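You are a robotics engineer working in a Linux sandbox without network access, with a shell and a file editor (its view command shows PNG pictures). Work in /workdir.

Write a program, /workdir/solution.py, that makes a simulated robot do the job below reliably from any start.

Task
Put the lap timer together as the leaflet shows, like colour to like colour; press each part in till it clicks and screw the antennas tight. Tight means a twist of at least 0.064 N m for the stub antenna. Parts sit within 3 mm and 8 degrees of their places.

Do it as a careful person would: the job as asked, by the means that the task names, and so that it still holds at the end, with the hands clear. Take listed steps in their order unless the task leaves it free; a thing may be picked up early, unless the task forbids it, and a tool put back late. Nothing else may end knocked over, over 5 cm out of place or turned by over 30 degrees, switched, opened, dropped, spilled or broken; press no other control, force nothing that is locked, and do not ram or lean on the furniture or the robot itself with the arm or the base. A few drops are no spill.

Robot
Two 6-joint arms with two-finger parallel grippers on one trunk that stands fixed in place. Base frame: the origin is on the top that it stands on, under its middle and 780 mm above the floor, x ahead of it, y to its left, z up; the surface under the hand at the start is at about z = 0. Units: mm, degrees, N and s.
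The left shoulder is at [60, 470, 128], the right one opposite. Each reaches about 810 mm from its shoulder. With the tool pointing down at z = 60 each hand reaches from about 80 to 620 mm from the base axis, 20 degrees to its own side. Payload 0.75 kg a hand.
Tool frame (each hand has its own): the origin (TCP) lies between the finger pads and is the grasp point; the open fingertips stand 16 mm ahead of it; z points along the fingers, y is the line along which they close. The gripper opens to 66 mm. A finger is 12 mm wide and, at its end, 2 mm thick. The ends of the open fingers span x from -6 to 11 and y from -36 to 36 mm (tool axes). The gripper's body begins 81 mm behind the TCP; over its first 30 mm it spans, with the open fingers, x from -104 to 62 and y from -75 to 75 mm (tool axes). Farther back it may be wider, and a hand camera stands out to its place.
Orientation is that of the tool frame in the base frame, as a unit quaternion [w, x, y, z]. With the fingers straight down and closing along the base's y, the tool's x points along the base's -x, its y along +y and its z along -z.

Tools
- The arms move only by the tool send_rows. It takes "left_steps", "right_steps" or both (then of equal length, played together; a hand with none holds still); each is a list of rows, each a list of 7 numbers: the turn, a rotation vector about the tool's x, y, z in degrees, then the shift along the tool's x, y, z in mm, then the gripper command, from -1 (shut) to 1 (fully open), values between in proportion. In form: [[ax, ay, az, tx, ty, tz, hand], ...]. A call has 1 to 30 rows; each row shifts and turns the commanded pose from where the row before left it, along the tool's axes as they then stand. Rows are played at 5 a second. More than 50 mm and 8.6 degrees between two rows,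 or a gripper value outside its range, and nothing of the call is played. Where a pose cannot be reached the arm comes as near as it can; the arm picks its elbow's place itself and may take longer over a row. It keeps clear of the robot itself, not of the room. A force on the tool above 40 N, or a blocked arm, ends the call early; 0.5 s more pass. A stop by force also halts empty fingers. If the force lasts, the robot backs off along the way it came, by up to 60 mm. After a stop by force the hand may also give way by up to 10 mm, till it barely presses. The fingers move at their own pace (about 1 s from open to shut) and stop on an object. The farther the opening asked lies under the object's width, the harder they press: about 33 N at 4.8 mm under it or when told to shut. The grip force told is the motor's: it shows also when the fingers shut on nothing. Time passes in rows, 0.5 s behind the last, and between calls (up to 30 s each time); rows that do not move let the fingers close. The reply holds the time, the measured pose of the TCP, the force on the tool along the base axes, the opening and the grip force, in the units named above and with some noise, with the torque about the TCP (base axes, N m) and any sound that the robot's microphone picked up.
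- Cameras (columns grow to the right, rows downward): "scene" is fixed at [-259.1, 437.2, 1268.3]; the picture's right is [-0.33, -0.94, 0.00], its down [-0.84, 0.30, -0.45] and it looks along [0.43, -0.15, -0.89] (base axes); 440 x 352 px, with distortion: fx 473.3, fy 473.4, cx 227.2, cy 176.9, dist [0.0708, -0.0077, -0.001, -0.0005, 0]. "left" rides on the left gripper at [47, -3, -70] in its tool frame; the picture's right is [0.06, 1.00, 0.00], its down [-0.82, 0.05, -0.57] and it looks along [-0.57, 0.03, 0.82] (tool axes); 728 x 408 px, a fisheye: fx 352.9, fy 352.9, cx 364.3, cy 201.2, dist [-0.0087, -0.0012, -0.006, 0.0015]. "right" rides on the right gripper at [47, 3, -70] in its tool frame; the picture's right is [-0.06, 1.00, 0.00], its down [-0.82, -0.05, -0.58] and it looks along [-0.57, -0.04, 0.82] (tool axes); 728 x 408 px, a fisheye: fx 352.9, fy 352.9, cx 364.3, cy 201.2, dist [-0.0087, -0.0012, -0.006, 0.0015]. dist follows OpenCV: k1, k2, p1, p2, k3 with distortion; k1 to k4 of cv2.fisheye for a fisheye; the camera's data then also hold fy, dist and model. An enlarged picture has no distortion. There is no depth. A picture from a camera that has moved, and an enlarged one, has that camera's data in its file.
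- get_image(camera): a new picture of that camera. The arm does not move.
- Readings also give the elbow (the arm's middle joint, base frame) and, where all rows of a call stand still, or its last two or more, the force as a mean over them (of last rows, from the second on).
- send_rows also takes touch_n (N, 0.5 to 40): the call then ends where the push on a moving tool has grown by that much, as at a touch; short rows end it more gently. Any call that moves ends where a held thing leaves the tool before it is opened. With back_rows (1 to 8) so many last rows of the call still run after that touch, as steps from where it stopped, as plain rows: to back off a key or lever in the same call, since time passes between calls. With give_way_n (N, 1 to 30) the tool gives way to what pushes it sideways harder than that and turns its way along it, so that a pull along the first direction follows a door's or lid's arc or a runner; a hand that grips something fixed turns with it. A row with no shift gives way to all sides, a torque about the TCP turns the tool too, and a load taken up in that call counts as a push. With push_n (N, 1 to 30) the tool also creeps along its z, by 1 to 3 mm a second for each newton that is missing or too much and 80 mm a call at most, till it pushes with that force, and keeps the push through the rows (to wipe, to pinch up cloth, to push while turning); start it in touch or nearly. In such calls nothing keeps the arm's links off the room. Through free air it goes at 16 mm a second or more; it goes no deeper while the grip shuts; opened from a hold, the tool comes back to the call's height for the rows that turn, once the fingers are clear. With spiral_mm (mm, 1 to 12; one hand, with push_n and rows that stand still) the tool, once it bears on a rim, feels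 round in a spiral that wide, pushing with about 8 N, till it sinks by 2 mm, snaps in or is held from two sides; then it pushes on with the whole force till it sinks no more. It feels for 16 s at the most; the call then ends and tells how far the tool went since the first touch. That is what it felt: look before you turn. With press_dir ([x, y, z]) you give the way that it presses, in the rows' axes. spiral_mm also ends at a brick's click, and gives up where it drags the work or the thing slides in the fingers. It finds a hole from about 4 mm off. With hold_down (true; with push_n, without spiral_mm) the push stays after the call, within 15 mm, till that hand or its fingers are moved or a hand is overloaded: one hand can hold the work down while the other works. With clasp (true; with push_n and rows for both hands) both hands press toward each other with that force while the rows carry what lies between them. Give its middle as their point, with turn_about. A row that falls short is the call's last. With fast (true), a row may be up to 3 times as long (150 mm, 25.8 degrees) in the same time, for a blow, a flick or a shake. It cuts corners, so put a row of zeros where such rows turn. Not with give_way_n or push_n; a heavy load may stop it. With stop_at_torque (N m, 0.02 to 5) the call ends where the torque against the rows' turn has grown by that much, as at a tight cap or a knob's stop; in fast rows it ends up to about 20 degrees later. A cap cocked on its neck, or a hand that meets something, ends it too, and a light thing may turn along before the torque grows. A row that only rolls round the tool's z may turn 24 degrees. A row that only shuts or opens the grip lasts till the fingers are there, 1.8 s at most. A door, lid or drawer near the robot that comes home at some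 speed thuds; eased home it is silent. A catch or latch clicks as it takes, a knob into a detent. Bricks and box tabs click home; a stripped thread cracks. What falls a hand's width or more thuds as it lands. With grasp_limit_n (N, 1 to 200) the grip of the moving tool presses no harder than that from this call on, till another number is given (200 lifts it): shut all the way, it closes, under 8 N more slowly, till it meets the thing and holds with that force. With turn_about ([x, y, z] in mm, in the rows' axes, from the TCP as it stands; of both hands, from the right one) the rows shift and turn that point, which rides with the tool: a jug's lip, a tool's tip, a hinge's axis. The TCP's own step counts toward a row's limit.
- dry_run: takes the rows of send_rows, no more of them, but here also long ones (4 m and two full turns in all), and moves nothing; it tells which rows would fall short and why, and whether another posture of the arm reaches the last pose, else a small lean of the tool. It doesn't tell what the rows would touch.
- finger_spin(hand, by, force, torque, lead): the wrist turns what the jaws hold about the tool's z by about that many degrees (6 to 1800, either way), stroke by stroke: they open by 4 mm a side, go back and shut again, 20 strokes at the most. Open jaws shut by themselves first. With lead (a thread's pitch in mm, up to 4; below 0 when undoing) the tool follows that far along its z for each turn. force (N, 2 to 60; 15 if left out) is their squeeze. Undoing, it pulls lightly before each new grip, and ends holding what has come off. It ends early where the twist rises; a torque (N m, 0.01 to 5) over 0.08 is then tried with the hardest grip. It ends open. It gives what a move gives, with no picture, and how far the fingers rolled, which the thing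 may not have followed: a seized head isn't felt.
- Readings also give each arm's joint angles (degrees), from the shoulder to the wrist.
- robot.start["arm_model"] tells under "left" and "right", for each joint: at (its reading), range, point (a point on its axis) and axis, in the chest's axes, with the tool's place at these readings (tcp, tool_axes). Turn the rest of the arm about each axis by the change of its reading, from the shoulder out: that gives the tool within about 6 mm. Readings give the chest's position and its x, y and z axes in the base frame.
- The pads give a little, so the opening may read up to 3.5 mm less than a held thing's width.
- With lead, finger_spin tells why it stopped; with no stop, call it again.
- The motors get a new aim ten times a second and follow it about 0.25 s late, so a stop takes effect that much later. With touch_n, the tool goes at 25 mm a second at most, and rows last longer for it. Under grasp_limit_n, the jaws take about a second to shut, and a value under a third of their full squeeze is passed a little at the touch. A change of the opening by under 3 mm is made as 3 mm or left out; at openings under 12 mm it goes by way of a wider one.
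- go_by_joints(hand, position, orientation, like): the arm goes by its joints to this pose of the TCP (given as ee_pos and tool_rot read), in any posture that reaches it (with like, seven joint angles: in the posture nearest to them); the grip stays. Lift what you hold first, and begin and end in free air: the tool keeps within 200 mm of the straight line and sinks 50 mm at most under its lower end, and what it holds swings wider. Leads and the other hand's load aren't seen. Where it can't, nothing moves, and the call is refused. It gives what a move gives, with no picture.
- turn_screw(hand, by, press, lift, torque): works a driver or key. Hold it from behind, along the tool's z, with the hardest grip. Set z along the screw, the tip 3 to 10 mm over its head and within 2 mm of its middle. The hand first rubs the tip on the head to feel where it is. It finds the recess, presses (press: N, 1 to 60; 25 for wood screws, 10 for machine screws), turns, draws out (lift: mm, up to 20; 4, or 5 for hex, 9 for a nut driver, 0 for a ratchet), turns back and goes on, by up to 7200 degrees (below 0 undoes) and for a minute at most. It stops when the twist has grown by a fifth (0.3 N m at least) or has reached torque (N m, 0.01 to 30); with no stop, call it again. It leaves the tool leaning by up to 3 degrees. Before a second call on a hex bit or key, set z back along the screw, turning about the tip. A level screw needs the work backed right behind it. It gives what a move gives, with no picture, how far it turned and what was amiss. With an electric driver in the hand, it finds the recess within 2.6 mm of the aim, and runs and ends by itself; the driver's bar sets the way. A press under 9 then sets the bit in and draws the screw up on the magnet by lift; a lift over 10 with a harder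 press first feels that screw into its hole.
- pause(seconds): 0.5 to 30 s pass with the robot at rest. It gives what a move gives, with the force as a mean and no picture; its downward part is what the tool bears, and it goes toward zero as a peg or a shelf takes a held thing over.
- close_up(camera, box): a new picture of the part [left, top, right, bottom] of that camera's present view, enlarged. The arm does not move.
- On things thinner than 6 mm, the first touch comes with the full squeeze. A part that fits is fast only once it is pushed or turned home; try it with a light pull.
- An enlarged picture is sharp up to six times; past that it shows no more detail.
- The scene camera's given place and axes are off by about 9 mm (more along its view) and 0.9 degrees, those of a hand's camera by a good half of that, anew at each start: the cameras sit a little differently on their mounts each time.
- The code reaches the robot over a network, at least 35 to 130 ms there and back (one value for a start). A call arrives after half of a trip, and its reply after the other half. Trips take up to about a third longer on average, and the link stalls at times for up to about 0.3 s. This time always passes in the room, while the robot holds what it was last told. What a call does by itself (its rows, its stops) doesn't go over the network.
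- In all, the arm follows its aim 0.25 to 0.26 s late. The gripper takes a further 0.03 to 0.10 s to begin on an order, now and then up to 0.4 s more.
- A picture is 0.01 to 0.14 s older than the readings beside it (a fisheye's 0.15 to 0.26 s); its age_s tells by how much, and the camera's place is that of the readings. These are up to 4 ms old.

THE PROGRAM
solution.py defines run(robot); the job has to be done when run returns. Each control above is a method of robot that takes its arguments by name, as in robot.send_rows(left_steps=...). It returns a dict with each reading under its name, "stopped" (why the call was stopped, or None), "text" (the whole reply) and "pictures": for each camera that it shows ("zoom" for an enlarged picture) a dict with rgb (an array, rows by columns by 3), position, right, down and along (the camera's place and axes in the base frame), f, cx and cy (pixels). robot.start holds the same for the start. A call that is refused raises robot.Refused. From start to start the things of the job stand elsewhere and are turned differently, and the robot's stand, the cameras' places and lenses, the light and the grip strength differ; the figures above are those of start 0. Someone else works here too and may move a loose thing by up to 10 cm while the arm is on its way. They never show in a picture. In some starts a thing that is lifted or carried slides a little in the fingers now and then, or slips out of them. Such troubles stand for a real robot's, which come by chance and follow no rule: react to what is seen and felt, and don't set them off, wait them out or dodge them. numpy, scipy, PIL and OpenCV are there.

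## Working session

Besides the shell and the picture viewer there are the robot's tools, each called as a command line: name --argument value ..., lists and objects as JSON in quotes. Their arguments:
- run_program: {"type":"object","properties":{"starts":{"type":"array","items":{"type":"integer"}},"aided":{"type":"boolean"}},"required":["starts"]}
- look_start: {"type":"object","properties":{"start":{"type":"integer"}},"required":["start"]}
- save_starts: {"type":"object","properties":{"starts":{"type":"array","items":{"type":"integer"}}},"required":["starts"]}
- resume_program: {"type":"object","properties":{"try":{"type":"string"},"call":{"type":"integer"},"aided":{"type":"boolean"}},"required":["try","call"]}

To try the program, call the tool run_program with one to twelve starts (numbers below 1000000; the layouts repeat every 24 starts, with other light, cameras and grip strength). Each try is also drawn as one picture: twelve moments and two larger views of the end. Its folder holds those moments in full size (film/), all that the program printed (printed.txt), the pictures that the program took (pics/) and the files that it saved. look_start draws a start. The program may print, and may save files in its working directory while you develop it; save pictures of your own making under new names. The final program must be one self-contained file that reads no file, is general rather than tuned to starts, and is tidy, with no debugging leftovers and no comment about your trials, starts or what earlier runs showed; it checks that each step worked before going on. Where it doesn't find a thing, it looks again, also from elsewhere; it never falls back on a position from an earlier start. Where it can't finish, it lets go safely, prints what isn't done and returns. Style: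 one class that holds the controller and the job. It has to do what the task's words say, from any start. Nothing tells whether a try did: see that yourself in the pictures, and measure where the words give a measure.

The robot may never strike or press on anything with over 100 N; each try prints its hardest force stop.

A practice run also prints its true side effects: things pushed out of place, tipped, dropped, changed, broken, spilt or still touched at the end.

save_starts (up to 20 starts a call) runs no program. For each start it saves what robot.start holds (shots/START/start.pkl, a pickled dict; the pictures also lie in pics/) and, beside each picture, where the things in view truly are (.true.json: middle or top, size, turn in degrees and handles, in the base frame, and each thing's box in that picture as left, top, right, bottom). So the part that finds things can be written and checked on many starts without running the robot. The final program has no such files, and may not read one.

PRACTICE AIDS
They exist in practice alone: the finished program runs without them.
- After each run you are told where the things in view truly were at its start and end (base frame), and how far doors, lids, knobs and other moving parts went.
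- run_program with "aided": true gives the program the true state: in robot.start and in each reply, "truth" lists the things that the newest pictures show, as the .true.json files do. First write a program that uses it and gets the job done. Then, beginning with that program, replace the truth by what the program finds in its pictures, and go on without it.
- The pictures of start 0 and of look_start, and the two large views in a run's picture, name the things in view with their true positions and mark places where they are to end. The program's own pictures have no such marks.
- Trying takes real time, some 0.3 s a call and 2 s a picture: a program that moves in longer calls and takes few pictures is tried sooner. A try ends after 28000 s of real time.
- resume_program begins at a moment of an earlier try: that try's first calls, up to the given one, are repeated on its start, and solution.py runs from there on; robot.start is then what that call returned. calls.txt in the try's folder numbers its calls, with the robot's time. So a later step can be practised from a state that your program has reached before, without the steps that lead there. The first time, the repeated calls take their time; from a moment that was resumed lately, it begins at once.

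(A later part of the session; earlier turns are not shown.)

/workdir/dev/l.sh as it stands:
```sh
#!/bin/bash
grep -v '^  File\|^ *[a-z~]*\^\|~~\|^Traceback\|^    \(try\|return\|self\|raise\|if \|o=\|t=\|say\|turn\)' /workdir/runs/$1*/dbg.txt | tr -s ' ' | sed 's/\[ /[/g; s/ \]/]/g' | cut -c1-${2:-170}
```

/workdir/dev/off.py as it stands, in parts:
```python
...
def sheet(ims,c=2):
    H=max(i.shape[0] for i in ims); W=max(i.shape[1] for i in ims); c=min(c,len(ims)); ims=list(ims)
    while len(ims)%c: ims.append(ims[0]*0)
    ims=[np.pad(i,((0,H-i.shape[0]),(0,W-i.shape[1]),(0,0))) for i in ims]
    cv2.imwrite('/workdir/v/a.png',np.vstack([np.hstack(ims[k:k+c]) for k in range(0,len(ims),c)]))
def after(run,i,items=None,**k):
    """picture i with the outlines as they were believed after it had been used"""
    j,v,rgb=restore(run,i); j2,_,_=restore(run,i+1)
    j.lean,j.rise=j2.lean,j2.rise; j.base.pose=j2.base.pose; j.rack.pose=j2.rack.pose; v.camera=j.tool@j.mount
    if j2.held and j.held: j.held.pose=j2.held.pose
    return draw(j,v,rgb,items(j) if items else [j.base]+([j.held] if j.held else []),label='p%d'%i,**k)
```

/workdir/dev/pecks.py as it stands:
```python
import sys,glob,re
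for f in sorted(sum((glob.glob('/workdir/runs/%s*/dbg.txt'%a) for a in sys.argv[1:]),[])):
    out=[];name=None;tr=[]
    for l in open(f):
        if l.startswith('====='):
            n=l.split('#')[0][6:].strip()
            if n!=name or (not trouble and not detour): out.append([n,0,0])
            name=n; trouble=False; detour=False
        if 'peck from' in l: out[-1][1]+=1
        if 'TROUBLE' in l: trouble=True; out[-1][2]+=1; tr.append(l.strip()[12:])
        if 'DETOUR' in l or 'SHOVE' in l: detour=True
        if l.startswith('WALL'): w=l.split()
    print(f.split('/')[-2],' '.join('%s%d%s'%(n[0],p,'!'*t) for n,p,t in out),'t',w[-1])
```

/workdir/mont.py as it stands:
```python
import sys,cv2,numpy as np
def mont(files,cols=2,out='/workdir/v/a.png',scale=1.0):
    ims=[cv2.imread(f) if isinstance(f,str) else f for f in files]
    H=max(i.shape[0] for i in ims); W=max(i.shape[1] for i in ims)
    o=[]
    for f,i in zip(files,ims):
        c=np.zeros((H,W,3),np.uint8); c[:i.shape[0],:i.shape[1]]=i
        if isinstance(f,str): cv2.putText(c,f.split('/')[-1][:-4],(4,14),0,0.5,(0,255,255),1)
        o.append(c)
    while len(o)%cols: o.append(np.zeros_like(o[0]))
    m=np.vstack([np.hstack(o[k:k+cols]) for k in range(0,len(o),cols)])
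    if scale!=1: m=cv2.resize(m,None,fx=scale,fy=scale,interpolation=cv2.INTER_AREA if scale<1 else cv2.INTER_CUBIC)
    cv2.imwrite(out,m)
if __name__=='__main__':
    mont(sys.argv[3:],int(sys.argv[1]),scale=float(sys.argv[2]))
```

run_program --starts '[97,98,99,101,102,103,105,106,107,109,110,111]'

```text
start 97: the program ran to its end; ended at 312 s after 205 calls; force stops 1, the hardest at 44 N; side effects: none; picture: runs/053_start97/film.png
truly, at the start (base frame, mm): red receiver card middle [158.0, 64.0, 24.0], turned -92.0 degrees; yellow receiver card middle [160.0, 156.0, 24.0], turned -92.0 degrees; green receiver card middle [156.0, 18.0, 24.0], turned -92.0 degrees; blue receiver card middle [159.0, 110.0, 24.0], turned -92.0 degrees; processor card middle [205.0, 128.0, 24.0], turned -92.0 degrees; round beeper middle [158.0, -29.0, 11.0], turned -13.0 degrees; purple cell middle [446.0, 24.0, 9.0], turned -39.0 degrees; purple cell middle [263.0, 94.0, 22.0], turned -169.0 degrees; timer hood middle [249.0, 506.0, 32.0], turned -93.0 degrees; stub antenna middle [320.0, 152.0, 39.0], turned -92.0 degrees; stub antenna middle [319.0, 106.0, 39.0], turned -92.0 degrees; stub antenna middle [318.0, 60.0, 39.0], turned -92.0 degrees; stub antenna middle [316.0, 14.0, 39.0], turned -92.0 degrees; charger start key middle [501.0, -473.0, 42.0], slid to -0.0 (shut 0.0, open 2.0); charger mode dial middle [509.0, -534.0, 49.0], turned to 0.0 degrees (shut 0.0, open 270.0); charging tile middle [409.0, -498.0, 3.0], turned -90.0 degrees
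truly, at the end (base frame, mm): red receiver card middle [158.0, 63.0, 24.0], turned -92.0 degrees; yellow receiver card middle [160.0, 155.0, 24.0], turned -92.0 degrees; green receiver card middle [156.0, 18.0, 24.0], turned -92.0 degrees; blue receiver card middle [159.0, 109.0, 24.0], turned -92.0 degrees; processor card middle [205.0, 127.0, 24.0], turned -92.0 degrees; round beeper middle [281.0, 241.0, 23.0], turned -58.0 degrees; purple cell middle [244.0, 253.0, 23.0], turned -91.0 degrees; purple cell middle [245.0, 331.0, 23.0], turned -91.0 degrees; timer hood middle [279.0, 292.0, 43.0], turned -91.0 degrees; stub antenna middle [320.0, 151.0, 39.0], turned -92.0 degrees; stub antenna middle [319.0, 105.0, 39.0], turned -92.0 degrees; stub antenna middle [318.0, 59.0, 39.0], turned -92.0 degrees; stub antenna middle [316.0, 13.0, 39.0], turned -92.0 degrees; spare motor middle [312.0, -453.0, 20.0], turned -35.0 degrees; spare motor middle [305.0, -497.0, 20.0], turned -110.0 degrees; flight battery middle [367.0, -350.0, 19.0], turned -90.0 degrees
truly, parts that move: charger start key slides from 0 (shut) to 2 (open) mm: -0 at the start, -0 to -0 on the way, -0 at the end; charger mode dial turns from 0 (shut) to 270 (open) degrees: 0 at the start, 0 to 0 on the way, 0 at the end
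Trouble: the hood sticks in the mouth of its seat.

start 98: the program ran to its end; ended at 266 s after 189 calls; force stops 0; side effects: none; picture: runs/053_start98/film.png
truly, at the start (base frame, mm): red receiver card middle [184.0, 59.0, 24.0], turned -96.0 degrees; yellow receiver card middle [193.0, 151.0, 24.0], turned -96.0 degrees; green receiver card middle [179.0, 14.0, 24.0], turned -96.0 degrees; blue receiver card middle [188.0, 105.0, 24.0], turned -96.0 degrees; processor card middle [235.0, 120.0, 24.0], turned -96.0 degrees; round beeper middle [228.0, 28.0, 16.0], turned -96.0 degrees; purple cell middle [428.0, 7.0, 9.0], turned -37.0 degrees; purple cell middle [281.0, 25.0, 22.0], turned -96.0 degrees; timer hood middle [272.0, 541.0, 32.0], turned 7.0 degrees; stub antenna middle [352.0, 135.0, 39.0], turned -96.0 degrees; stub antenna middle [347.0, 89.0, 39.0], turned -96.0 degrees; stub antenna middle [343.0, 44.0, 39.0], turned -96.0 degrees; stub antenna middle [338.0, -2.0, 39.0], turned -96.0 degrees; timer base middle [297.0, 290.0, 18.0], turned -90.0 degrees; timer leaflet middle [529.0, 360.0, 133.0], turned -93.0 degrees; timer parts rack middle [264.0, 75.0, 10.0], turned -96.0 degrees
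truly, at the end (base frame, mm): red receiver card middle [183.0, 60.0, 24.0], turned -96.0 degrees; yellow receiver card middle [193.0, 151.0, 24.0], turned -96.0 degrees; green receiver card middle [179.0, 14.0, 24.0], turned -96.0 degrees; blue receiver card middle [188.0, 106.0, 24.0], turned -96.0 degrees; processor card middle [235.0, 120.0, 24.0], turned -96.0 degrees; round beeper middle [281.0, 241.0, 23.0], turned -98.0 degrees; purple cell middle [245.0, 332.0, 23.0], turned -91.0 degrees; purple cell middle [243.0, 254.0, 23.0], turned -92.0 degrees; timer hood middle [279.0, 292.0, 43.0], turned -91.0 degrees; stub antenna middle [352.0, 135.0, 39.0], turned -96.0 degrees; stub antenna middle [347.0, 90.0, 39.0], turned -96.0 degrees; stub antenna middle [343.0, 44.0, 39.0], turned -96.0 degrees; stub antenna middle [338.0, -2.0, 39.0], turned -96.0 degrees; timer leaflet middle [529.0, 360.0, 133.0], turned -93.0 degrees; spare motor middle [311.0, -453.0, 20.0], turned -35.0 degrees; flight battery middle [367.0, -350.0, 19.0], turned -90.0 degrees

start 99: the program ran to its end; ended at 305 s after 213 calls; force stops 0; side effects: none; picture: runs/053_start99/film.png
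truly, at the start (base frame, mm): red receiver card middle [193.0, 42.0, 24.0], turned -90.0 degrees; yellow receiver card middle [193.0, 134.0, 24.0], turned -90.0 degrees; green receiver card middle [193.0, -4.0, 24.0], turned -90.0 degrees; blue receiver card middle [193.0, 88.0, 24.0], turned -90.0 degrees; processor card middle [239.0, 107.0, 24.0], turned -90.0 degrees; round beeper middle [173.0, 225.0, 11.0], turned -142.0 degrees; purple cell middle [436.0, 25.0, 9.0], turned 46.0 degrees; purple cell middle [149.0, 311.0, 9.0], turned -76.0 degrees; timer hood middle [327.0, 484.0, 32.0], turned -167.0 degrees; stub antenna middle [353.0, 134.0, 39.0], turned -90.0 degrees; stub antenna middle [353.0, 88.0, 39.0], turned -90.0 degrees; stub antenna middle [353.0, 42.0, 39.0], turned -90.0 degrees; stub antenna middle [353.0, -4.0, 39.0], turned -90.0 degrees; timer parts rack middle [272.0, 65.0, 10.0], turned -90.0 degrees; anticlockwise spare propeller middle [482.0, -191.0, 4.0], turned -90.0 degrees; flight battery middle [367.0, -250.0, 19.0], turned -90.0 degrees
truly, at the end (base frame, mm): red receiver card middle [193.0, 42.0, 24.0], turned -90.0 degrees; yellow receiver card middle [193.0, 134.0, 24.0], turned -90.0 degrees; green receiver card middle [193.0, -4.0, 24.0], turned -90.0 degrees; blue receiver card middle [193.0, 88.0, 24.0], turned -90.0 degrees; processor card middle [239.0, 107.0, 24.0], turned -90.0 degrees; round beeper middle [279.0, 242.0, 23.0], turned -124.0 degrees; purple cell middle [245.0, 334.0, 23.0], turned -92.0 degrees; purple cell middle [242.0, 256.0, 23.0], turned -91.0 degrees; timer hood middle [278.0, 293.0, 43.0], turned 88.0 degrees; stub antenna middle [353.0, 134.0, 39.0], turned -90.0 degrees; stub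 antenna middle [353.0, 88.0, 39.0], turned -90.0 degrees; stub antenna middle [353.0, 42.0, 39.0], turned -90.0 degrees; stub antenna middle [353.0, -4.0, 39.0], turned -90.0 degrees; spare motor middle [311.0, -453.0, 20.0], turned -35.0 degrees; spare motor middle [305.0, -497.0, 20.0], turned -110.0 degrees; timer leaflet middle [560.0, 374.0, 133.0], turned -94.0 degrees
Trouble: the cell is not where it was.
Trouble: the cell slipped out of the fingers.

start 101: the program ran to its end; ended at 304 s after 201 calls; force stops 0; side effects: none; picture: runs/053_start101/film.png
truly, at the start (base frame, mm): red receiver card middle [243.0, 60.0, 24.0], turned -94.0 degrees; yellow receiver card middle [250.0, 152.0, 24.0], turned -94.0 degrees; green receiver card middle [240.0, 15.0, 24.0], turned -94.0 degrees; blue receiver card middle [247.0, 106.0, 24.0], turned -94.0 degrees; processor card middle [293.0, 122.0, 24.0], turned -94.0 degrees; round beeper middle [222.0, 279.0, 11.0], turned 138.0 degrees; purple cell middle [438.0, 0.0, 9.0], turned 72.0 degrees; purple cell middle [199.0, 160.0, 9.0], turned 62.0 degrees; timer hood middle [285.0, 488.0, 32.0], turned 145.0 degrees; stub antenna middle [409.0, 141.0, 39.0], turned -94.0 degrees; stub antenna middle [406.0, 95.0, 39.0], turned -94.0 degrees; stub antenna middle [403.0, 49.0, 39.0], turned -94.0 degrees; stub antenna middle [400.0, 3.0, 39.0], turned -94.0 degrees; timer parts rack middle [323.0, 78.0, 10.0], turned -94.0 degrees; flight battery middle [417.0, -250.0, 19.0], turned -90.0 degrees; anticlockwise spare propeller middle [532.0, -191.0, 4.0], turned -90.0 degrees
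truly, at the end (base frame, mm): red receiver card middle [243.0, 60.0, 24.0], turned -94.0 degrees; yellow receiver card middle [250.0, 152.0, 24.0], turned -94.0 degrees; green receiver card middle [240.0, 15.0, 24.0], turned -94.0 degrees; blue receiver card middle [247.0, 106.0, 24.0], turned -94.0 degrees; processor card middle [293.0, 122.0, 24.0], turned -94.0 degrees; round beeper middle [333.0, 239.0, 23.0], turned 139.0 degrees; purple cell middle [295.0, 251.0, 23.0], turned -91.0 degrees; purple cell middle [295.0, 329.0, 23.0], turned -90.0 degrees; timer hood middle [330.0, 290.0, 43.0], turned 90.0 degrees; stub antenna middle [409.0, 141.0, 39.0], turned -94.0 degrees; stub antenna middle [406.0, 95.0, 39.0], turned -94.0 degrees; stub antenna middle [403.0, 49.0, 39.0], turned -94.0 degrees; stub antenna middle [400.0, 3.0, 39.0], turned -94.0 degrees; spare motor middle [361.0, -453.0, 20.0], turned -35.0 degrees; spare motor middle [355.0, -497.0, 20.0], turned -110.0 degrees; spare arm middle [289.0, -505.0, 5.0], turned -90.0 degrees
Trouble: the cell sticks in the mouth of its seat.

start 102: the program ran to its end; ended at 402 s after 254 calls; force stops 0; side effects: none; picture: runs/053_start102/film.png
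truly, at the start (base frame, mm): red receiver card middle [193.0, 42.0, 24.0], turned -90.0 degrees; yellow receiver card middle [193.0, 134.0, 24.0], turned -90.0 degrees; green receiver card middle [193.0, -4.0, 24.0], turned -90.0 degrees; blue receiver card middle [193.0, 88.0, 24.0], turned -90.0 degrees; processor card middle [238.0, 107.0, 24.0], turned -90.0 degrees; round beeper middle [249.0, 186.0, 11.0], turned -178.0 degrees; purple cell middle [177.0, 202.0, 9.0], turned 113.0 degrees; purple cell middle [147.0, 70.0, 9.0], turned -113.0 degrees; timer hood middle [232.0, 498.0, 32.0], turned 94.0 degrees; stub antenna middle [353.0, 134.0, 39.0], turned -90.0 degrees; stub antenna middle [353.0, 88.0, 39.0], turned -90.0 degrees; stub antenna middle [353.0, 42.0, 39.0], turned -90.0 degrees; stub antenna middle [353.0, -4.0, 39.0], turned -90.0 degrees; charger start key middle [501.0, -473.0, 42.0], slid to -0.0 (shut 0.0, open 2.0); charger mode dial middle [509.0, -534.0, 49.0], turned to 0.0 degrees (shut 0.0, open 270.0); orange battery's plug middle [541.0, -534.0, 66.0], turned -90.0 degrees
truly, at the end (base frame, mm): red receiver card middle [193.0, 42.0, 24.0], turned -90.0 degrees; yellow receiver card middle [193.0, 134.0, 24.0], turned -90.0 degrees; green receiver card middle [193.0, -4.0, 24.0], turned -90.0 degrees; blue receiver card middle [193.0, 88.0, 24.0], turned -90.0 degrees; processor card middle [238.0, 107.0, 24.0], turned -90.0 degrees; round beeper middle [283.0, 239.0, 23.0], turned -85.0 degrees; purple cell middle [245.0, 330.0, 23.0], turned -91.0 degrees; timer hood middle [280.0, 290.0, 43.0], turned 90.0 degrees; stub antenna middle [353.0, 134.0, 39.0], turned -90.0 degrees; stub antenna middle [353.0, 88.0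, 39.0], turned -90.0 degrees; stub antenna middle [353.0, 42.0, 39.0], turned -90.0 degrees; stub antenna middle [353.0, -4.0, 39.0], turned -90.0 degrees; spare motor middle [312.0, -453.0, 20.0], turned -35.0 degrees; spare motor middle [305.0, -497.0, 20.0], turned -110.0 degrees; flight battery middle [367.0, -350.0, 19.0], turned -90.0 degrees; teal battery's plug middle [367.0, -392.0, 5.0], turned -90.0 degrees
truly, parts that move: charger start key slides from 0 (shut) to 2 (open) mm: -0 at the start, -0 to -0 on the way, -0 at the end; charger mode dial turns from 0 (shut) to 270 (open) degrees: 0 at the start, 0 to 0 on the way, 0 at the end

start 103: the program ran to its end; ended at 263 s after 172 calls; force stops 0; side effects: none; picture: runs/053_start103/film.png
truly, at the start (base frame, mm): red receiver card middle [156.0, 67.0, 24.0], turned -94.0 degrees; yellow receiver card middle [162.0, 159.0, 24.0], turned -94.0 degrees; green receiver card middle [153.0, 21.0, 24.0], turned -94.0 degrees; blue receiver card middle [159.0, 113.0, 24.0], turned -94.0 degrees; processor card middle [205.0, 129.0, 24.0], turned -94.0 degrees; round beeper middle [422.0, 69.0, 11.0], turned -178.0 degrees; purple cell middle [158.0, 318.0, 9.0], turned 110.0 degrees; purple cell middle [397.0, 136.0, 9.0], turned -101.0 degrees; timer hood middle [254.0, 513.0, 32.0], turned -79.0 degrees; stub antenna middle [321.0, 149.0, 39.0], turned -94.0 degrees; stub antenna middle [318.0, 103.0, 39.0], turned -94.0 degrees; stub antenna middle [316.0, 57.0, 39.0], turned -94.0 degrees; stub antenna middle [313.0, 11.0, 39.0], turned -94.0 degrees; timer parts rack middle [236.0, 85.0, 10.0], turned -94.0 degrees; timer base middle [297.0, 290.0, 18.0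], turned -90.0 degrees; flight battery middle [367.0, -250.0, 19.0], turned -90.0 degrees
truly, at the end (base frame, mm): red receiver card middle [156.0, 67.0, 24.0], turned -94.0 degrees; yellow receiver card middle [162.0, 159.0, 24.0], turned -94.0 degrees; green receiver card middle [153.0, 21.0, 24.0], turned -94.0 degrees; blue receiver card middle [159.0, 113.0, 24.0], turned -94.0 degrees; processor card middle [205.0, 129.0, 24.0], turned -94.0 degrees; round beeper middle [278.0, 244.0, 23.0], turned -164.0 degrees; purple cell middle [241.0, 258.0, 23.0], turned -92.0 degrees; purple cell middle [245.0, 336.0, 23.0], turned -93.0 degrees; timer hood middle [277.0, 295.0, 43.0], turned -93.0 degrees; stub antenna middle [321.0, 149.0, 39.0], turned -94.0 degrees; stub antenna middle [318.0, 103.0, 39.0], turned -94.0 degrees; stub antenna middle [316.0, 57.0, 39.0], turned -94.0 degrees; stub antenna middle [313.0, 11.0, 39.0], turned -94.0 degrees; spare motor middle [311.0, -453.0, 20.0], turned -35.0 degrees; spare motor middle [305.0, -497.0, 20.0], turned -110.0 degrees; flight battery middle [367.0, -350.0, 19.0], turned -90.0 degrees

start 105: the program ran to its end; ended at 368 s after 238 calls; force stops 0; side effects: none; picture: runs/053_start105/film.png
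truly, at the start (base frame, mm): red receiver card middle [206.0, 44.0, 24.0], turned -88.0 degrees; yellow receiver card middle [202.0, 136.0, 24.0], turned -88.0 degrees; green receiver card middle [208.0, -2.0, 24.0], turned -88.0 degrees; blue receiver card middle [204.0, 90.0, 24.0], turned -88.0 degrees; processor card middle [249.0, 111.0, 24.0], turned -88.0 degrees; round beeper middle [165.0, 247.0, 11.0], turned 121.0 degrees; purple cell middle [446.0, 8.0, 9.0], turned -175.0 degrees; purple cell middle [355.0, -36.0, 9.0], turned 1.0 degrees; timer hood middle [307.0, 544.0, 32.0], turned -105.0 degrees; stub antenna middle [362.0, 143.0, 39.0], turned -88.0 degrees; stub antenna middle [364.0, 97.0, 39.0], turned -88.0 degrees; stub antenna middle [366.0, 51.0, 39.0], turned -88.0 degrees; stub antenna middle [368.0, 5.0, 39.0], turned -88.0 degrees; timer parts rack middle [284.0, 71.0, 10.0], turned -88.0 degrees; anticlockwise spare propeller middle [482.0, -191.0, 4.0], turned -90.0 degrees; flight battery middle [367.0, -250.0, 19.0], turned -90.0 degrees
truly, at the end (base frame, mm): red receiver card middle [206.0, 44.0, 24.0], turned -88.0 degrees; yellow receiver card middle [202.0, 136.0, 24.0], turned -88.0 degrees; green receiver card middle [208.0, -2.0, 24.0], turned -88.0 degrees; blue receiver card middle [204.0, 90.0, 24.0], turned -88.0 degrees; processor card middle [249.0, 111.0, 24.0], turned -88.0 degrees; round beeper middle [283.0, 239.0, 23.0], turned 119.0 degrees; purple cell middle [245.0, 251.0, 23.0], turned -90.0 degrees; purple cell middle [245.0, 329.0, 23.0], turned -90.0 degrees; timer hood middle [280.0, 290.0, 43.0], turned -90.0 degrees; stub antenna middle [362.0, 143.0, 39.0], turned -88.0 degrees; stub antenna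 middle [364.0, 97.0, 39.0], turned -88.0 degrees; stub antenna middle [366.0, 51.0, 39.0], turned -88.0 degrees; stub antenna middle [368.0, 5.0, 39.0], turned -88.0 degrees; timer leaflet middle [526.0, 406.0, 133.0], turned -95.0 degrees; spare motor middle [311.0, -453.0, 20.0], turned -35.0 degrees; spare motor middle [305.0, -497.0, 20.0], turned -110.0 degrees
Trouble: the cell slipped out of the fingers.

start 106: the program ran to its end; ended at 251 s after 160 calls; force stops 0; side effects: none; picture: runs/053_start106/film.png
truly, at the start (base frame, mm): red receiver card middle [210.0, 62.0, 24.0], turned -96.0 degrees; yellow receiver card middle [220.0, 154.0, 24.0], turned -96.0 degrees; green receiver card middle [206.0, 17.0, 24.0], turned -96.0 degrees; blue receiver card middle [215.0, 108.0, 24.0], turned -96.0 degrees; processor card middle [262.0, 123.0, 24.0], turned -96.0 degrees; round beeper middle [155.0, 71.0, 11.0], turned -9.0 degrees; purple cell middle [163.0, 259.0, 9.0], turned 156.0 degrees; purple cell middle [307.0, 28.0, 22.0], turned -96.0 degrees; timer hood middle [290.0, 527.0, 32.0], turned -117.0 degrees; stub antenna middle [379.0, 138.0, 39.0], turned -96.0 degrees; stub antenna middle [374.0, 92.0, 39.0], turned -96.0 degrees; stub antenna middle [370.0, 47.0, 39.0], turned -96.0 degrees; stub antenna middle [365.0, 1.0, 39.0], turned -96.0 degrees; charger start key middle [501.0, -473.0, 42.0], slid to -0.0 (shut 0.0, open 2.0); charger mode dial middle [509.0, -534.0, 49.0], turned to 0.0 degrees (shut 0.0, open 270.0); charging tile middle [409.0, -498.0, 3.0], turned -90.0 degrees
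truly, at the end (base frame, mm): red receiver card middle [210.0, 62.0, 24.0], turned -96.0 degrees; yellow receiver card middle [220.0, 154.0, 24.0], turned -96.0 degrees; green receiver card middle [206.0, 17.0, 24.0], turned -96.0 degrees; blue receiver card middle [215.0, 108.0, 24.0], turned -96.0 degrees; processor card middle [262.0, 123.0, 24.0], turned -96.0 degrees; round beeper middle [281.0, 241.0, 23.0], turned -10.0 degrees; purple cell middle [245.0, 332.0, 23.0], turned -92.0 degrees; purple cell middle [243.0, 254.0, 23.0], turned -91.0 degrees; timer hood middle [279.0, 292.0, 43.0], turned -91.0 degrees; stub antenna middle [379.0, 138.0, 39.0], turned -96.0 degrees; stub antenna middle [374.0, 92.0, 39.0], turned -96.0 degrees; stub antenna middle [370.0, 47.0, 39.0], turned -96.0 degrees; stub antenna middle [365.0, 1.0, 39.0], turned -96.0 degrees; spare motor middle [312.0, -453.0, 20.0], turned -35.0 degrees; flight battery middle [367.0, -350.0, 19.0], turned -90.0 degrees; spare motor middle [305.0, -497.0, 20.0], turned -110.0 degrees
truly, parts that move: charger start key slides from 0 (shut) to 2 (open) mm: -0 at the start, -0 to -0 on the way, -0 at the end; charger mode dial turns from 0 (shut) to 270 (open) degrees: 0 at the start, 0 to 0 on the way, 0 at the end

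start 107: the program ran to its end; ended at 394 s after 249 calls; force stops 0; side effects: none; picture: runs/053_start107/film.png
truly, at the start (base frame, mm): red receiver card middle [222.0, 67.0, 24.0], turned -92.0 degrees; yellow receiver card middle [226.0, 159.0, 24.0], turned -92.0 degrees; green receiver card middle [220.0, 21.0, 24.0], turned -92.0 degrees; blue receiver card middle [224.0, 113.0, 24.0], turned -92.0 degrees; processor card middle [270.0, 130.0, 24.0], turned -92.0 degrees; round beeper middle [170.0, 61.0, 11.0], turned -95.0 degrees; purple cell middle [451.0, 11.0, 9.0], turned -57.0 degrees; purple cell middle [156.0, 208.0, 9.0], turned -58.0 degrees; timer hood middle [313.0, 517.0, 32.0], turned -116.0 degrees; stub antenna middle [386.0, 153.0, 39.0], turned -92.0 degrees; stub antenna middle [384.0, 107.0, 39.0], turned -92.0 degrees; stub antenna middle [382.0, 61.0, 39.0], turned -92.0 degrees; stub antenna middle [380.0, 15.0, 39.0], turned -92.0 degrees; timer parts rack middle [301.0, 87.0, 10.0], turned -92.0 degrees; timer base middle [297.0, 290.0, 18.0], turned -90.0 degrees; anticlockwise spare propeller middle [482.0, -191.0, 4.0], turned -90.0 degrees
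truly, at the end (base frame, mm): red receiver card middle [222.0, 67.0, 24.0], turned -92.0 degrees; yellow receiver card middle [226.0, 159.0, 24.0], turned -92.0 degrees; green receiver card middle [220.0, 21.0, 24.0], turned -92.0 degrees; blue receiver card middle [224.0, 113.0, 24.0], turned -92.0 degrees; processor card middle [270.0, 130.0, 24.0], turned -92.0 degrees; round beeper middle [283.0, 239.0, 23.0], turned 14.0 degrees; purple cell middle [245.0, 251.0, 23.0], turned -90.0 degrees; purple cell middle [245.0, 329.0, 23.0], turned -90.0 degrees; timer hood middle [280.0, 290.0, 43.0], turned -90.0 degrees; stub antenna middle [386.0, 153.0, 39.0], turned -92.0 degrees; stub antenna middle [384.0, 107.0, 39.0], turned -92.0 degrees; stub antenna middle [382.0, 61.0, 39.0], turned -92.0 degrees; stub antenna middle [380.0, 15.0, 39.0], turned -92.0 degrees; spare motor middle [311.0, -453.0, 20.0], turned -35.0 degrees; spare motor middle [305.0, -497.0, 20.0], turned -110.0 degrees; flight battery middle [367.0, -350.0, 19.0], turned -90.0 degrees
Trouble: the cell is not where it was.

start 109: the program ran to its end; ended at 335 s after 215 calls; force stops 0; side effects: none; picture: runs/053_start109/film.png
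truly, at the start (base frame, mm): red receiver card middle [211.0, 52.0, 24.0], turned -89.0 degrees; yellow receiver card middle [210.0, 144.0, 24.0], turned -89.0 degrees; green receiver card middle [212.0, 6.0, 24.0], turned -89.0 degrees; blue receiver card middle [210.0, 98.0, 24.0], turned -89.0 degrees; processor card middle [255.0, 118.0, 24.0], turned -89.0 degrees; round beeper middle [150.0, -13.0, 11.0], turned 143.0 degrees; purple cell middle [401.0, 63.0, 9.0], turned -88.0 degrees; purple cell middle [288.0, 111.0, 22.0], turned 90.0 degrees; timer hood middle [320.0, 479.0, 32.0], turned 160.0 degrees; stub antenna middle [370.0, 147.0, 39.0], turned -89.0 degrees; stub antenna middle [370.0, 101.0, 39.0], turned -89.0 degrees; stub antenna middle [371.0, 55.0, 39.0], turned -89.0 degrees; stub antenna middle [372.0, 9.0, 39.0], turned -89.0 degrees; timer parts rack middle [289.0, 76.0, 10.0], turned -89.0 degrees; timer base middle [297.0, 290.0, 18.0], turned -90.0 degrees; flight battery middle [367.0, -250.0, 19.0], turned -90.0 degrees
truly, at the end (base frame, mm): red receiver card middle [207.0, 51.0, 24.0], turned -91.0 degrees; yellow receiver card middle [208.0, 143.0, 24.0], turned -91.0 degrees; green receiver card middle [207.0, 5.0, 24.0], turned -91.0 degrees; blue receiver card middle [208.0, 97.0, 24.0], turned -91.0 degrees; processor card middle [253.0, 115.0, 24.0], turned -91.0 degrees; round beeper middle [282.0, 240.0, 23.0], turned 134.0 degrees; purple cell middle [245.0, 252.0, 23.0], turned -91.0 degrees; purple cell middle [245.0, 330.0, 23.0], turned -90.0 degrees; timer hood middle [280.0, 291.0, 43.0], turned 90.0 degrees; stub antenna middle [368.0, 141.0, 39.0], turned -91.0 degrees; stub antenna middle [368.0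, 95.0, 39.0], turned -91.0 degrees; stub antenna middle [367.0, 49.0, 39.0], turned -92.0 degrees; stub antenna middle [366.0, 3.0, 39.0], turned -91.0 degrees; spare motor middle [311.0, -453.0, 20.0], turned -35.0 degrees; spare motor middle [305.0, -497.0, 20.0], turned -110.0 degrees; flight battery middle [367.0, -350.0, 19.0], turned -90.0 degrees

start 110: the program ran to its end; ended at 554 s after 371 calls; force stops 0; side effects: none; picture: runs/053_start110/film.png
truly, at the start (base frame, mm): red receiver card middle [193.0, 42.0, 24.0], turned -90.0 degrees; yellow receiver card middle [193.0, 134.0, 24.0], turned -90.0 degrees; green receiver card middle [193.0, -4.0, 24.0], turned -90.0 degrees; blue receiver card middle [193.0, 88.0, 24.0], turned -90.0 degrees; processor card middle [238.0, 107.0, 24.0], turned -90.0 degrees; round beeper middle [147.0, 84.0, 11.0], turned 4.0 degrees; purple cell middle [154.0, 185.0, 9.0], turned 179.0 degrees; purple cell middle [231.0, -44.0, 18.0], turned 93.0 degrees; timer hood middle [397.0, 521.0, 32.0], turned -114.0 degrees; stub antenna middle [353.0, 134.0, 39.0], turned -90.0 degrees; stub antenna middle [353.0, 88.0, 39.0], turned -90.0 degrees; stub antenna middle [353.0, 42.0, 39.0], turned -90.0 degrees; stub antenna middle [353.0, -4.0, 39.0], turned -90.0 degrees; charger start key middle [501.0, -473.0, 42.0], slid to -0.0 (shut 0.0, open 2.0); charger mode dial middle [509.0, -534.0, 49.0], turned to 0.0 degrees (shut 0.0, open 270.0); charging tile middle [409.0, -498.0, 3.0], turned -90.0 degrees
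truly, at the end (base frame, mm): red receiver card middle [193.0, 42.0, 24.0], turned -90.0 degrees; yellow receiver card middle [193.0, 134.0, 24.0], turned -90.0 degrees; green receiver card middle [193.0, -4.0, 24.0], turned -90.0 degrees; blue receiver card middle [193.0, 88.0, 24.0], turned -90.0 degrees; processor card middle [238.0, 107.0, 24.0], turned -90.0 degrees; round beeper middle [283.0, 242.0, 23.0], turned -3.0 degrees; purple cell middle [245.0, 332.0, 23.0], turned -90.0 degrees; purple cell middle [245.0, 254.0, 23.0], turned -90.0 degrees; timer hood middle [280.0, 293.0, 43.0], turned -90.0 degrees; stub antenna middle [353.0, 134.0, 39.0], turned -90.0 degrees; stub antenna middle [353.0, 88.0, 39.0], turned -90.0 degrees; stub antenna middle [353.0, 42.0, 39.0], turned -90.0 degrees; stub antenna middle [353.0, -4.0, 39.0], turned -90.0 degrees; spare motor middle [312.0, -453.0, 20.0], turned -35.0 degrees; spare motor middle [305.0, -497.0, 20.0], turned -110.0 degrees; flight battery middle [367.0, -350.0, 19.0], turned -90.0 degrees
truly, parts that move: charger start key slides from 0 (shut) to 2 (open) mm: -0 at the start, -0 to -0 on the way, -0 at the end; charger mode dial turns from 0 (shut) to 270 (open) degrees: 0 at the start, 0 to 0 on the way, 0 at the end
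Trouble: the hood did not go into its place.
Trouble: the hood did not go into its place.
Trouble: the hood did not go into its place.
Trouble: the hood did not go into its place.
Trouble: the hood did not go into its place.

start 111: the program ran to its end; ended at 314 s after 219 calls; force stops 0; side effects: none; picture: runs/053_start111/film.png
truly, at the start (base frame, mm): red receiver card middle [193.0, 42.0, 24.0], turned -90.0 degrees; yellow receiver card middle [193.0, 134.0, 24.0], turned -90.0 degrees; green receiver card middle [193.0, -4.0, 24.0], turned -90.0 degrees; blue receiver card middle [193.0, 88.0, 24.0], turned -90.0 degrees; processor card middle [238.0, 107.0, 24.0], turned -90.0 degrees; round beeper middle [411.0, 256.0, 11.0], turned 37.0 degrees; purple cell middle [146.0, -28.0, 9.0], turned -62.0 degrees; purple cell middle [414.0, 26.0, 9.0], turned 84.0 degrees; timer hood middle [311.0, 534.0, 32.0], turned -15.0 degrees; stub antenna middle [353.0, 134.0, 39.0], turned -90.0 degrees; stub antenna middle [353.0, 88.0, 39.0], turned -90.0 degrees; stub antenna middle [353.0, 42.0, 39.0], turned -90.0 degrees; stub antenna middle [353.0, -4.0, 39.0], turned -90.0 degrees; timer base middle [297.0, 290.0, 18.0], turned -90.0 degrees; timer parts rack middle [272.0, 65.0, 10.0], turned -90.0 degrees; flight battery middle [367.0, -250.0, 19.0], turned -90.0 degrees
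truly, at the end (base frame, mm): red receiver card middle [193.0, 42.0, 24.0], turned -90.0 degrees; yellow receiver card middle [193.0, 134.0, 24.0], turned -90.0 degrees; green receiver card middle [193.0, -4.0, 24.0], turned -90.0 degrees; blue receiver card middle [193.0, 88.0, 24.0], turned -90.0 degrees; processor card middle [238.0, 107.0, 24.0], turned -90.0 degrees; round beeper middle [280.0, 241.0, 23.0], turned 20.0 degrees; purple cell middle [243.0, 254.0, 23.0], turned -91.0 degrees; purple cell middle [245.0, 332.0, 23.0], turned -91.0 degrees; timer hood middle [279.0, 292.0, 43.0], turned -91.0 degrees; stub antenna middle [353.0, 134.0, 39.0], turned -90.0 degrees; stub antenna middle [353.0, 88.0, 39.0], turned -90.0 degrees; stub antenna middle [353.0, 42.0, 39.0], turned -90.0 degrees; stub antenna middle [353.0, -4.0, 39.0], turned -90.0 degrees; spare motor middle [312.0, -453.0, 20.0], turned -35.0 degrees; spare motor middle [305.0, -497.0, 20.0], turned -110.0 degrees; flight battery middle [367.0, -350.0, 19.0], turned -90.0 degrees
```

```bash
cd /workdir/dev && python3 pecks.py 053; ./l.sh 053_start110 190 | awk '/===== hood/{f=1} f' | grep -v "rack 0\|travelled" | head -64
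```

```text
053_start101 b1 c1 c2! h1 t 303.8
053_start102 b5 c1 c1 h1 t 402.4
053_start103 b1 c1 c1 h1 t 263.2
053_start105 b1 c1! c1 h1 t 368.4
053_start106 b1 c1 c1 h1 t 250.7
053_start107 b2 c1 c1! h1 t 394.4
053_start109 b1 c1 c1 h1 t 335.4
053_start110 b2 c1 c1 h17!!!!! t 553.8
053_start111 b1 c1 c1 h1 t 313.6
053_start97 b1 c1 c1 h3! t 312.3
053_start98 b2 c1 c1 h1 t 265.5
053_start99 b1 c1 c1!! h2 t 305.1
===== hood #133 p38
 grip cost 7 tool [392.9 511.8 64.7 3.6 -6.3 66.6] open 40 0.1s
 p38 base 1.00 0 [290.3 281.2 -0.8] lean [-1.3 2.4] rise -0.8 
 p38 rack 1.00 0 [263.7 53.2 1.2] lean [-1.3 2.4] rise -0.8 
 p39 seek hood 0.81 [397.1 512.1 0.3 -1.7 1.4 156.7] 1s
 grip cost 12 tool [395.6 512.5 66.3 0.2 -1.8 -113.3] open 40 0.1s
 p40 sight 0.84/800 0.69/794 [399.3 521.6 1. -1.3 0.4 156.8]
 p41 sight 0.82/760 0.67/783 [398.6 521.8 1. -1.2 -0.1 156.8]
 p42 sight 0.80/722 0.63/744 [398.8 521.8 1.4 -1.4 -0.3 156.8]
 reached [-0.3 -0.2 -1.1]
 grip #147 t 208.3 tool [397.7 521.4 66.6 1. -0.5 -113.1] F [-0.33, -0.57, -1.05] T [0.05, -0.09, -0.04] w 15.4 elb 480.1
 p43 base 0.64 160 [289.6 280. 0.8] lean [-1.7 2.9] rise 2.3 
 held 0.88 0.88/5 [0. 0.2 -65.3 0.6 -0.2 -90.] miss [-82.1 -21.6 55.7] h 55.7
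 p44 base 1.00 0 [289.6 280. 0.8] lean [-1.7 2.9] rise 2.3 
 held 0.88 0.88/5 [0. 0.2 -65.3 0.7 -0.2 -90.] miss [-4.7 -1. 52.8] h 52.8
 p45 base 0.64 94 [293.1 281.8 1.4] lean [-1.7 3.3] rise 2.2 multi 0.55 
 held 0.87 0.87/5 [0. 0.2 -65.3 0.7 -0.1 -90.] miss [-8.4 -3.2 7.7] h 7.7
 p46 base 0.65 96 [294.2 281.6 1.4] lean [-1.8 3.5] rise 2.0 
 held 0.88 0.88/5 [0. 0.1 -65.3 0.7 -0.1 -90.] miss [-10.2 -0.6 9.2] h 9.2
 peck from [-6.4 -4.1 7.6] #159
 p47 base 1.00 90 [294.2 281.6 1.4] lean [-1.8 3.5] rise 2.0 multi 0.55 
 held 0.86 0.86/5 [-2. -0.6 -65.2 -1.5 1. -90.2] miss [-1.4 -1.6 -1.2] h -1.2
 p48 base 0.56 86 [294.1 281.9 1.5] lean [-1.7 3.5] rise 2.0 multi 0.56 
 held 0.81 0.82/5 [-2.2 -0.4 -65.2 -1.5 1.3 -90.2] miss [-1.2 -1.8 -1.3] h -1.3
 peck from [-6.2 -1.9 7.5] #167
 p49 base 1.00 87 [294.1 281.9 1.5] lean [-1.7 3.5] rise 2.0 multi 0.53 
 held 0.79 0.82/5 [-2.8 -1. -63.5 -2.2 1.2 -90.1] miss [-0.9 -1.4 0.5] h 0.5
 peck from [-5.6 -5.5 9.1] #177
 p50 base 1.00 86 [294.1 281.9 1.5] lean [-1.7 3.5] rise 2.0 multi 0.53 
 held 0.77 0.77/5 [-3.5 -1.3 -63. -2.9 1.5 -90.3] miss [-0.8 -5.6 0.4] h 0.4
TROUBLE the hood did not go into its place
===== hood #182 p51
 p51 base 0.77 126 [290.2 280. 1.5] lean [-1.7 3.] rise 2.1 
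 held 0.77 0.77/5 [-3.7 -1.2 -63. -3. 1.7 -90.3] miss [-81.5 -28.6 55.7] h 55.7
 p52 base 1.00 0 [290.2 280. 1.5] lean [-1.7 3.5] rise 2.0 
 held 0.84 0.86/5 [-3.6 -1.3 -62.6 -3.2 1.6 -90.3] miss [-5.9 1. 51.4] h 51.4
 p53 base 0.65 88 [294.3 282.2 1.4] lean [-1.9 3.7] rise 1.7 multi 0.56 
 held 0.83 0.86/5 [-3.6 -1.2 -62.6 -3.2 1.6 -90.2] miss [-8.7 -1.5 7.4] h 7.4
 p54 base 0.66 86 [294.2 282. 1.4] lean [-1.9 3.7] rise 1.6 
 held 0.84 0.87/5 [-3.6 -1.2 -62.6 -3.2 1.6 -90.2] miss [-8.6 -1. 7.9] h 7.9
 peck from [-5.6 -4.1 8.6] #200
 p55 base 0.60 78 [294.3 282.5 1.5] lean [-2. 3.8] rise 1.5 multi 0.60 
 held 0.84 0.86/5 [-4.4 -1.9 -62.4 -4.4 1.7 -89.8] miss [-1.3 -5.1 0.9] h 0.9
 peck from [-6.1 -1.8 8.4] #208
 p56 base 0.66 76 [294. 282.7 1.5] lean [-2. 3.8] rise 1.5 
 held 0.81 0.82/5 [-4.7 -2.8 -62. -5.4 1.6 -90.] miss [-0.8 -1.2 0.6] h 0.6
 peck from [-5.5 -6.2 7.8] #218
 p57 base 0.63 80 [293.8 282.5 1.5] lean [-2.1 3.8] rise 1.4 
 held 0.82 0.82/5 [-5.4 -2.7 -61.9 -6. 2.2 -90.2] miss [-1.3 -6.2 1.3] h 1.3
TROUBLE the hood did not go into its place
===== hood #223 p58
 p58 base 0.85 115 [290.2 279.9 1.7] lean [-1.7 3.1] rise 2.1 
 held 0.84 0.86/5 [-5.2 -1.5 -62. -5. 3. -90.4] miss [-80.1 -27.3 56.9] h 56.9
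 p59 base 1.00 0 [290.2 279.9 1.7] lean [-2.1 3.8] rise 1.4 
 held 0.86 0.86/5 [-5.2 -1.4 -61.8 -5.1 3.1 -90.3] miss [-5.7 1.9 51.5] h 51.5
 p60 base 0.68 86 [292.9 282. 1.8] lean [-2.4 4.] rise 1.0 
 held 0.85 0.86/5 [-5.2 -1.4 -61.8 -5.1 3.2 -90.3] miss [-8.4 -3.2 7.] h 7.0
 p61 base 0.73 83 [294.1 281.7 1.8] lean [-2.5 4.1] rise 0.9 
 held 0.85 0.86/5 [-5.2 -1.3 -61.8 -5.1 3.2 -90.2] miss [-8.2 -0.9 9.1] h 9.1
 peck from [-6.4 -4.3 8.5] #237
 p62 base 0.71 74 [293.6 282.2 1.8] lean [-2.4 4.] rise 1.2 
 held 0.85 0.86/5 [-5.6 -1.7 -61.7 -5.7 3.4 -89.5] miss [-1.5 -3.6 1.5] h 1.5
 peck from [-6.3 -1.9 7.8] #245
 p63 base 0.73 73 [293.8 282.8 1.9] lean [-2.4 4.] rise 1.2 
```

```bash
cd /workdir/dev && ./l.sh 053_start110 190 | grep "peck\|h -\|h [0-3]\.\|TROUBLE" | tail -22 | cut -c1-130; ./l.sh 053_start97 190 | awk '/===== hood/{f=1} f' | grep -v "rack 0\|travelled" | sed -n 10,50p; python3 - <<'E'
from off import *
sheet([after('053_start110',i,s=0.9) for i in (46,47,48,55)],2)
E
```

```text
 peck from [-6.3 -1.9 7.8] #245
 held 0.84 0.85/5 [-5.8 -2.5 -61.8 -6.8 3. -89.4] miss [-0.5 -1.7 0.7] h 0.7
 peck from [-6.5 -6.3 7.7] #252
 held 0.82 0.83/5 [-6.1 -3.8 -62. -8. 2.6 -89.9] miss [-0.3 -6.3 1.] h 1.0
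TROUBLE the hood did not go into its place
 peck from [-6.4 -4.7 8.2] #275
 held 0.84 0.85/5 [-6.7 -3.3 -62.1 -8.4 3.6 -90.7] miss [0.8 -5.2 0.8] h 0.8
 peck from [-6.9 -1.1 7.8] #285
 held 0.83 0.85/5 [-7.4 -2.8 -62.1 -8.8 4.6 -89.5] miss [-1.3 -1.5 2.7] h 2.7
 peck from [-6.7 -6.7 7.4] #291
TROUBLE the hood did not go into its place
 peck from [-6.4 -3.9 7.1] #314
 held 0.85 0.87/5 [-8.4 -0.8 -61.9 -8.1 7.2 -88.8] miss [-2.3 -3.9 2.2] h 2.2
 peck from [-6.9 -1.5 7.8] #324
 held 0.83 0.85/5 [-9.4 -2.3 -62. -10.4 7. -88.9] miss [-0.2 -2.2 1.] h 1.0
 peck from [-6.4 -6.7 7.6] #331
 held 0.75 0.80/5 [-8.5 -2.6 -61.3 -10.1 6.2 -88.7] miss [1.7 -8.8 2.6] h 2.6
TROUBLE the hood did not go into its place
 peck from [-5.8 -4.5 8.7] #349
 held 0.86 0.86/5 [-13.9 -0.7 -63.5 -13.4 11.9 -88.8] miss [1.3 -2.5 -0.2] h -0.2
 peck from [-5.4 -2.4 10.7] #359
 held 0.82 0.82/5 [-13.7 -0.9 -63.3 -13.2 11.9 -89.] miss [1.1 -0. -2.1] h -2.1
 grip #141 t 212.5 tool [248.8 503.9 64.1 -0.2 -0. -96.] F [-0.35, 0.0, 2.58] T [0.0, -0.03, 0.0] w 15.3 elb 461.1
 p42 base 0.85 243 [299.4 292.5 -4.5] lean [-0. -1.7] rise 0.2 
 held 0.80 0.83/5 [-0.5 -0.1 -64.7 -0. 0. -89.9] miss [-88.1 -32.2 54.6] h 54.6
 p43 base 1.00 0 [299.4 292.5 -4.5] lean [-0. -1.7] rise 0.2 
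 held 0.83 0.83/5 [-0.6 0. -64.7 -0.1 0.2 -90.] miss [-5.7 -1. 52.2] h 52.2
 p44 base 1.00 77 [299.4 292.5 -4.5] lean [0. -1.9] rise 0.5 multi 0.40 
 held 0.83 0.83/5 [-0.6 -0.1 -64.8 -0.1 0.1 -89.9] miss [-4.4 -0.1 8.8] h 8.8
 p45 base 1.00 88 [299.4 292.5 -4.5] lean [0. -1.9] rise 0.5 multi 0.51 
 held 0.83 0.83/5 [-0.6 -0.1 -64.8 -0.1 0.1 -89.9] miss [-7.8 0.4 7.6] h 7.6
 peck from [-7.3 -3.2 8.3] #161
 p46 base 1.00 82 [299.4 292.5 -4.5] lean [0. -1.9] rise 0.5 multi 0.55 
 held 0.72 0.81/5 SLID[0.1 0.4 1. -0.2 2.7 -0.3] [-3.3 0.5 -65.6 -2. 2.3 -89.6] miss [-0. -1.1 -3.] h -3.0
 before #165 t 248.6 tool [281.1 290.2 79.1 -0.3 -0.7 -95.1] F [-9.1, 3.3, 11.0] T [0.05, -0.23, 0.03] w 15.3 elb 450.0
 ! call 166 ['stopped in row 12: the force on the tool passed its limit at 44 N (the readings are from after the stop)']
 pushed #167 t 253.8 tool [281. 290.1 77.5 -0.3 -1.4 -94.9] F [0.13, -0.31, 0.5] T [-0.04, 0.15, 0.02] w 15.3 elb 451.0
 p47 base 0.55 84 [298.2 295. -4.1] lean [-0. -2.3] rise 0.6 multi 0.55 
 held 0.80 0.80/5 [-4.1 0. -63.9 -2.9 2.5 -89.8] miss [1.7 -3.5 -2.8] h -2.8
TROUBLE the hood sticks in the mouth of its seat
===== hood #169 p48
 p48 base 0.60 135 [299.5 292.1 -4.1] lean [-0. -1.7] rise 0.3 multi 0.60 
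 held 0.80 0.80/5 [-4.2 0.2 -63.9 -2.8 2.7 -89.8] miss [-83.6 -26.2 57.1] h 57.1
 p49 base 1.00 0 [299.5 292.1 -4.1] lean [-0. -2.3] rise 0.6 
 held 0.84 0.84/5 [-4.1 -0.3 -63.4 -3. 2.5 -89.8] miss [-6. -0.2 52.9] h 52.9
 p50 base 1.00 67 [299.5 292.1 -4.1] lean [-0. -2.3] rise 0.6 multi 0.48 
 held 0.84 0.84/5 [-4.1 -0.7 -63.2 -3.4 2.4 -89.7] miss [-3.8 -0.8 9.9] h 9.9
 p51 base 1.00 88 [299.5 292.1 -4.1] lean [-0. -2.3] rise 0.6 multi 0.47 
 held 0.84 0.84/5 [-4.1 -0.3 -63.3 -3.1 2.5 -89.8] miss [-7.9 -1.3 8.8] h 8.8
 peck from [-6.2 -4. 7.5] #181
 p52 base 1.00 77 [299.5 292.1 -4.1] lean [-0. -2.3] rise 0.6 multi 0.53 
 held 0.82 0.82/5 [-5.7 0.1 -63.3 -4.2 4.2 -89.5] miss [-0.5 -0.4 -2.] h -2.0
 p53 base 1.00 77 [299.5 292.1 -4.1] lean [-0. -2.3] rise 0.6 multi 0.51 
 held 0.81 0.81/5 [-5.8 -0. -63.2 -4.3 4.2 -89.5] miss [-0.7 -0.4 -1.9] h -1.9
 peck from [-6.1 -2.9 8.1] #193
 p54 base 0.57 81 [297.6 293.3 -3.9] lean [0.1 -2.4] rise 0.7 multi 0.57 
 held 0.82 0.82/5 [-5.8 0.3 -63.3 -4.2 4.3 -89.6] miss [1.3 0.7 -3.6] h -3.6
 before #197 t 298.1 tool [281.6 295.9 76.5 -5.1 -4.4 -94.8] F [-7.8, 1.1, 0.0] T [-0.05, -0.14, 0.04] w 15.3 elb 456.1
 ! call 198 ['heard: snap', "stopped in row 11: touch"]
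 pushed #199 t 303.1 tool [280.4 296. 74.4 -5.2 -5. -94.7] F [-2.69, 1.45, -3.64] T [-0.27, -0.4, 0.03] w 15.3 elb 456.9
 p55 base 0.94 446 [297.5 294.1 -4.4] lean [0.2 -2.3] rise -0.2 
 seat 0.97 855 [-17.3 -0. 10.6 0. 0. 180.] off 0.1
FZ [-6.4 -6.4 -0.9 3.3 3.7 3.9]
```

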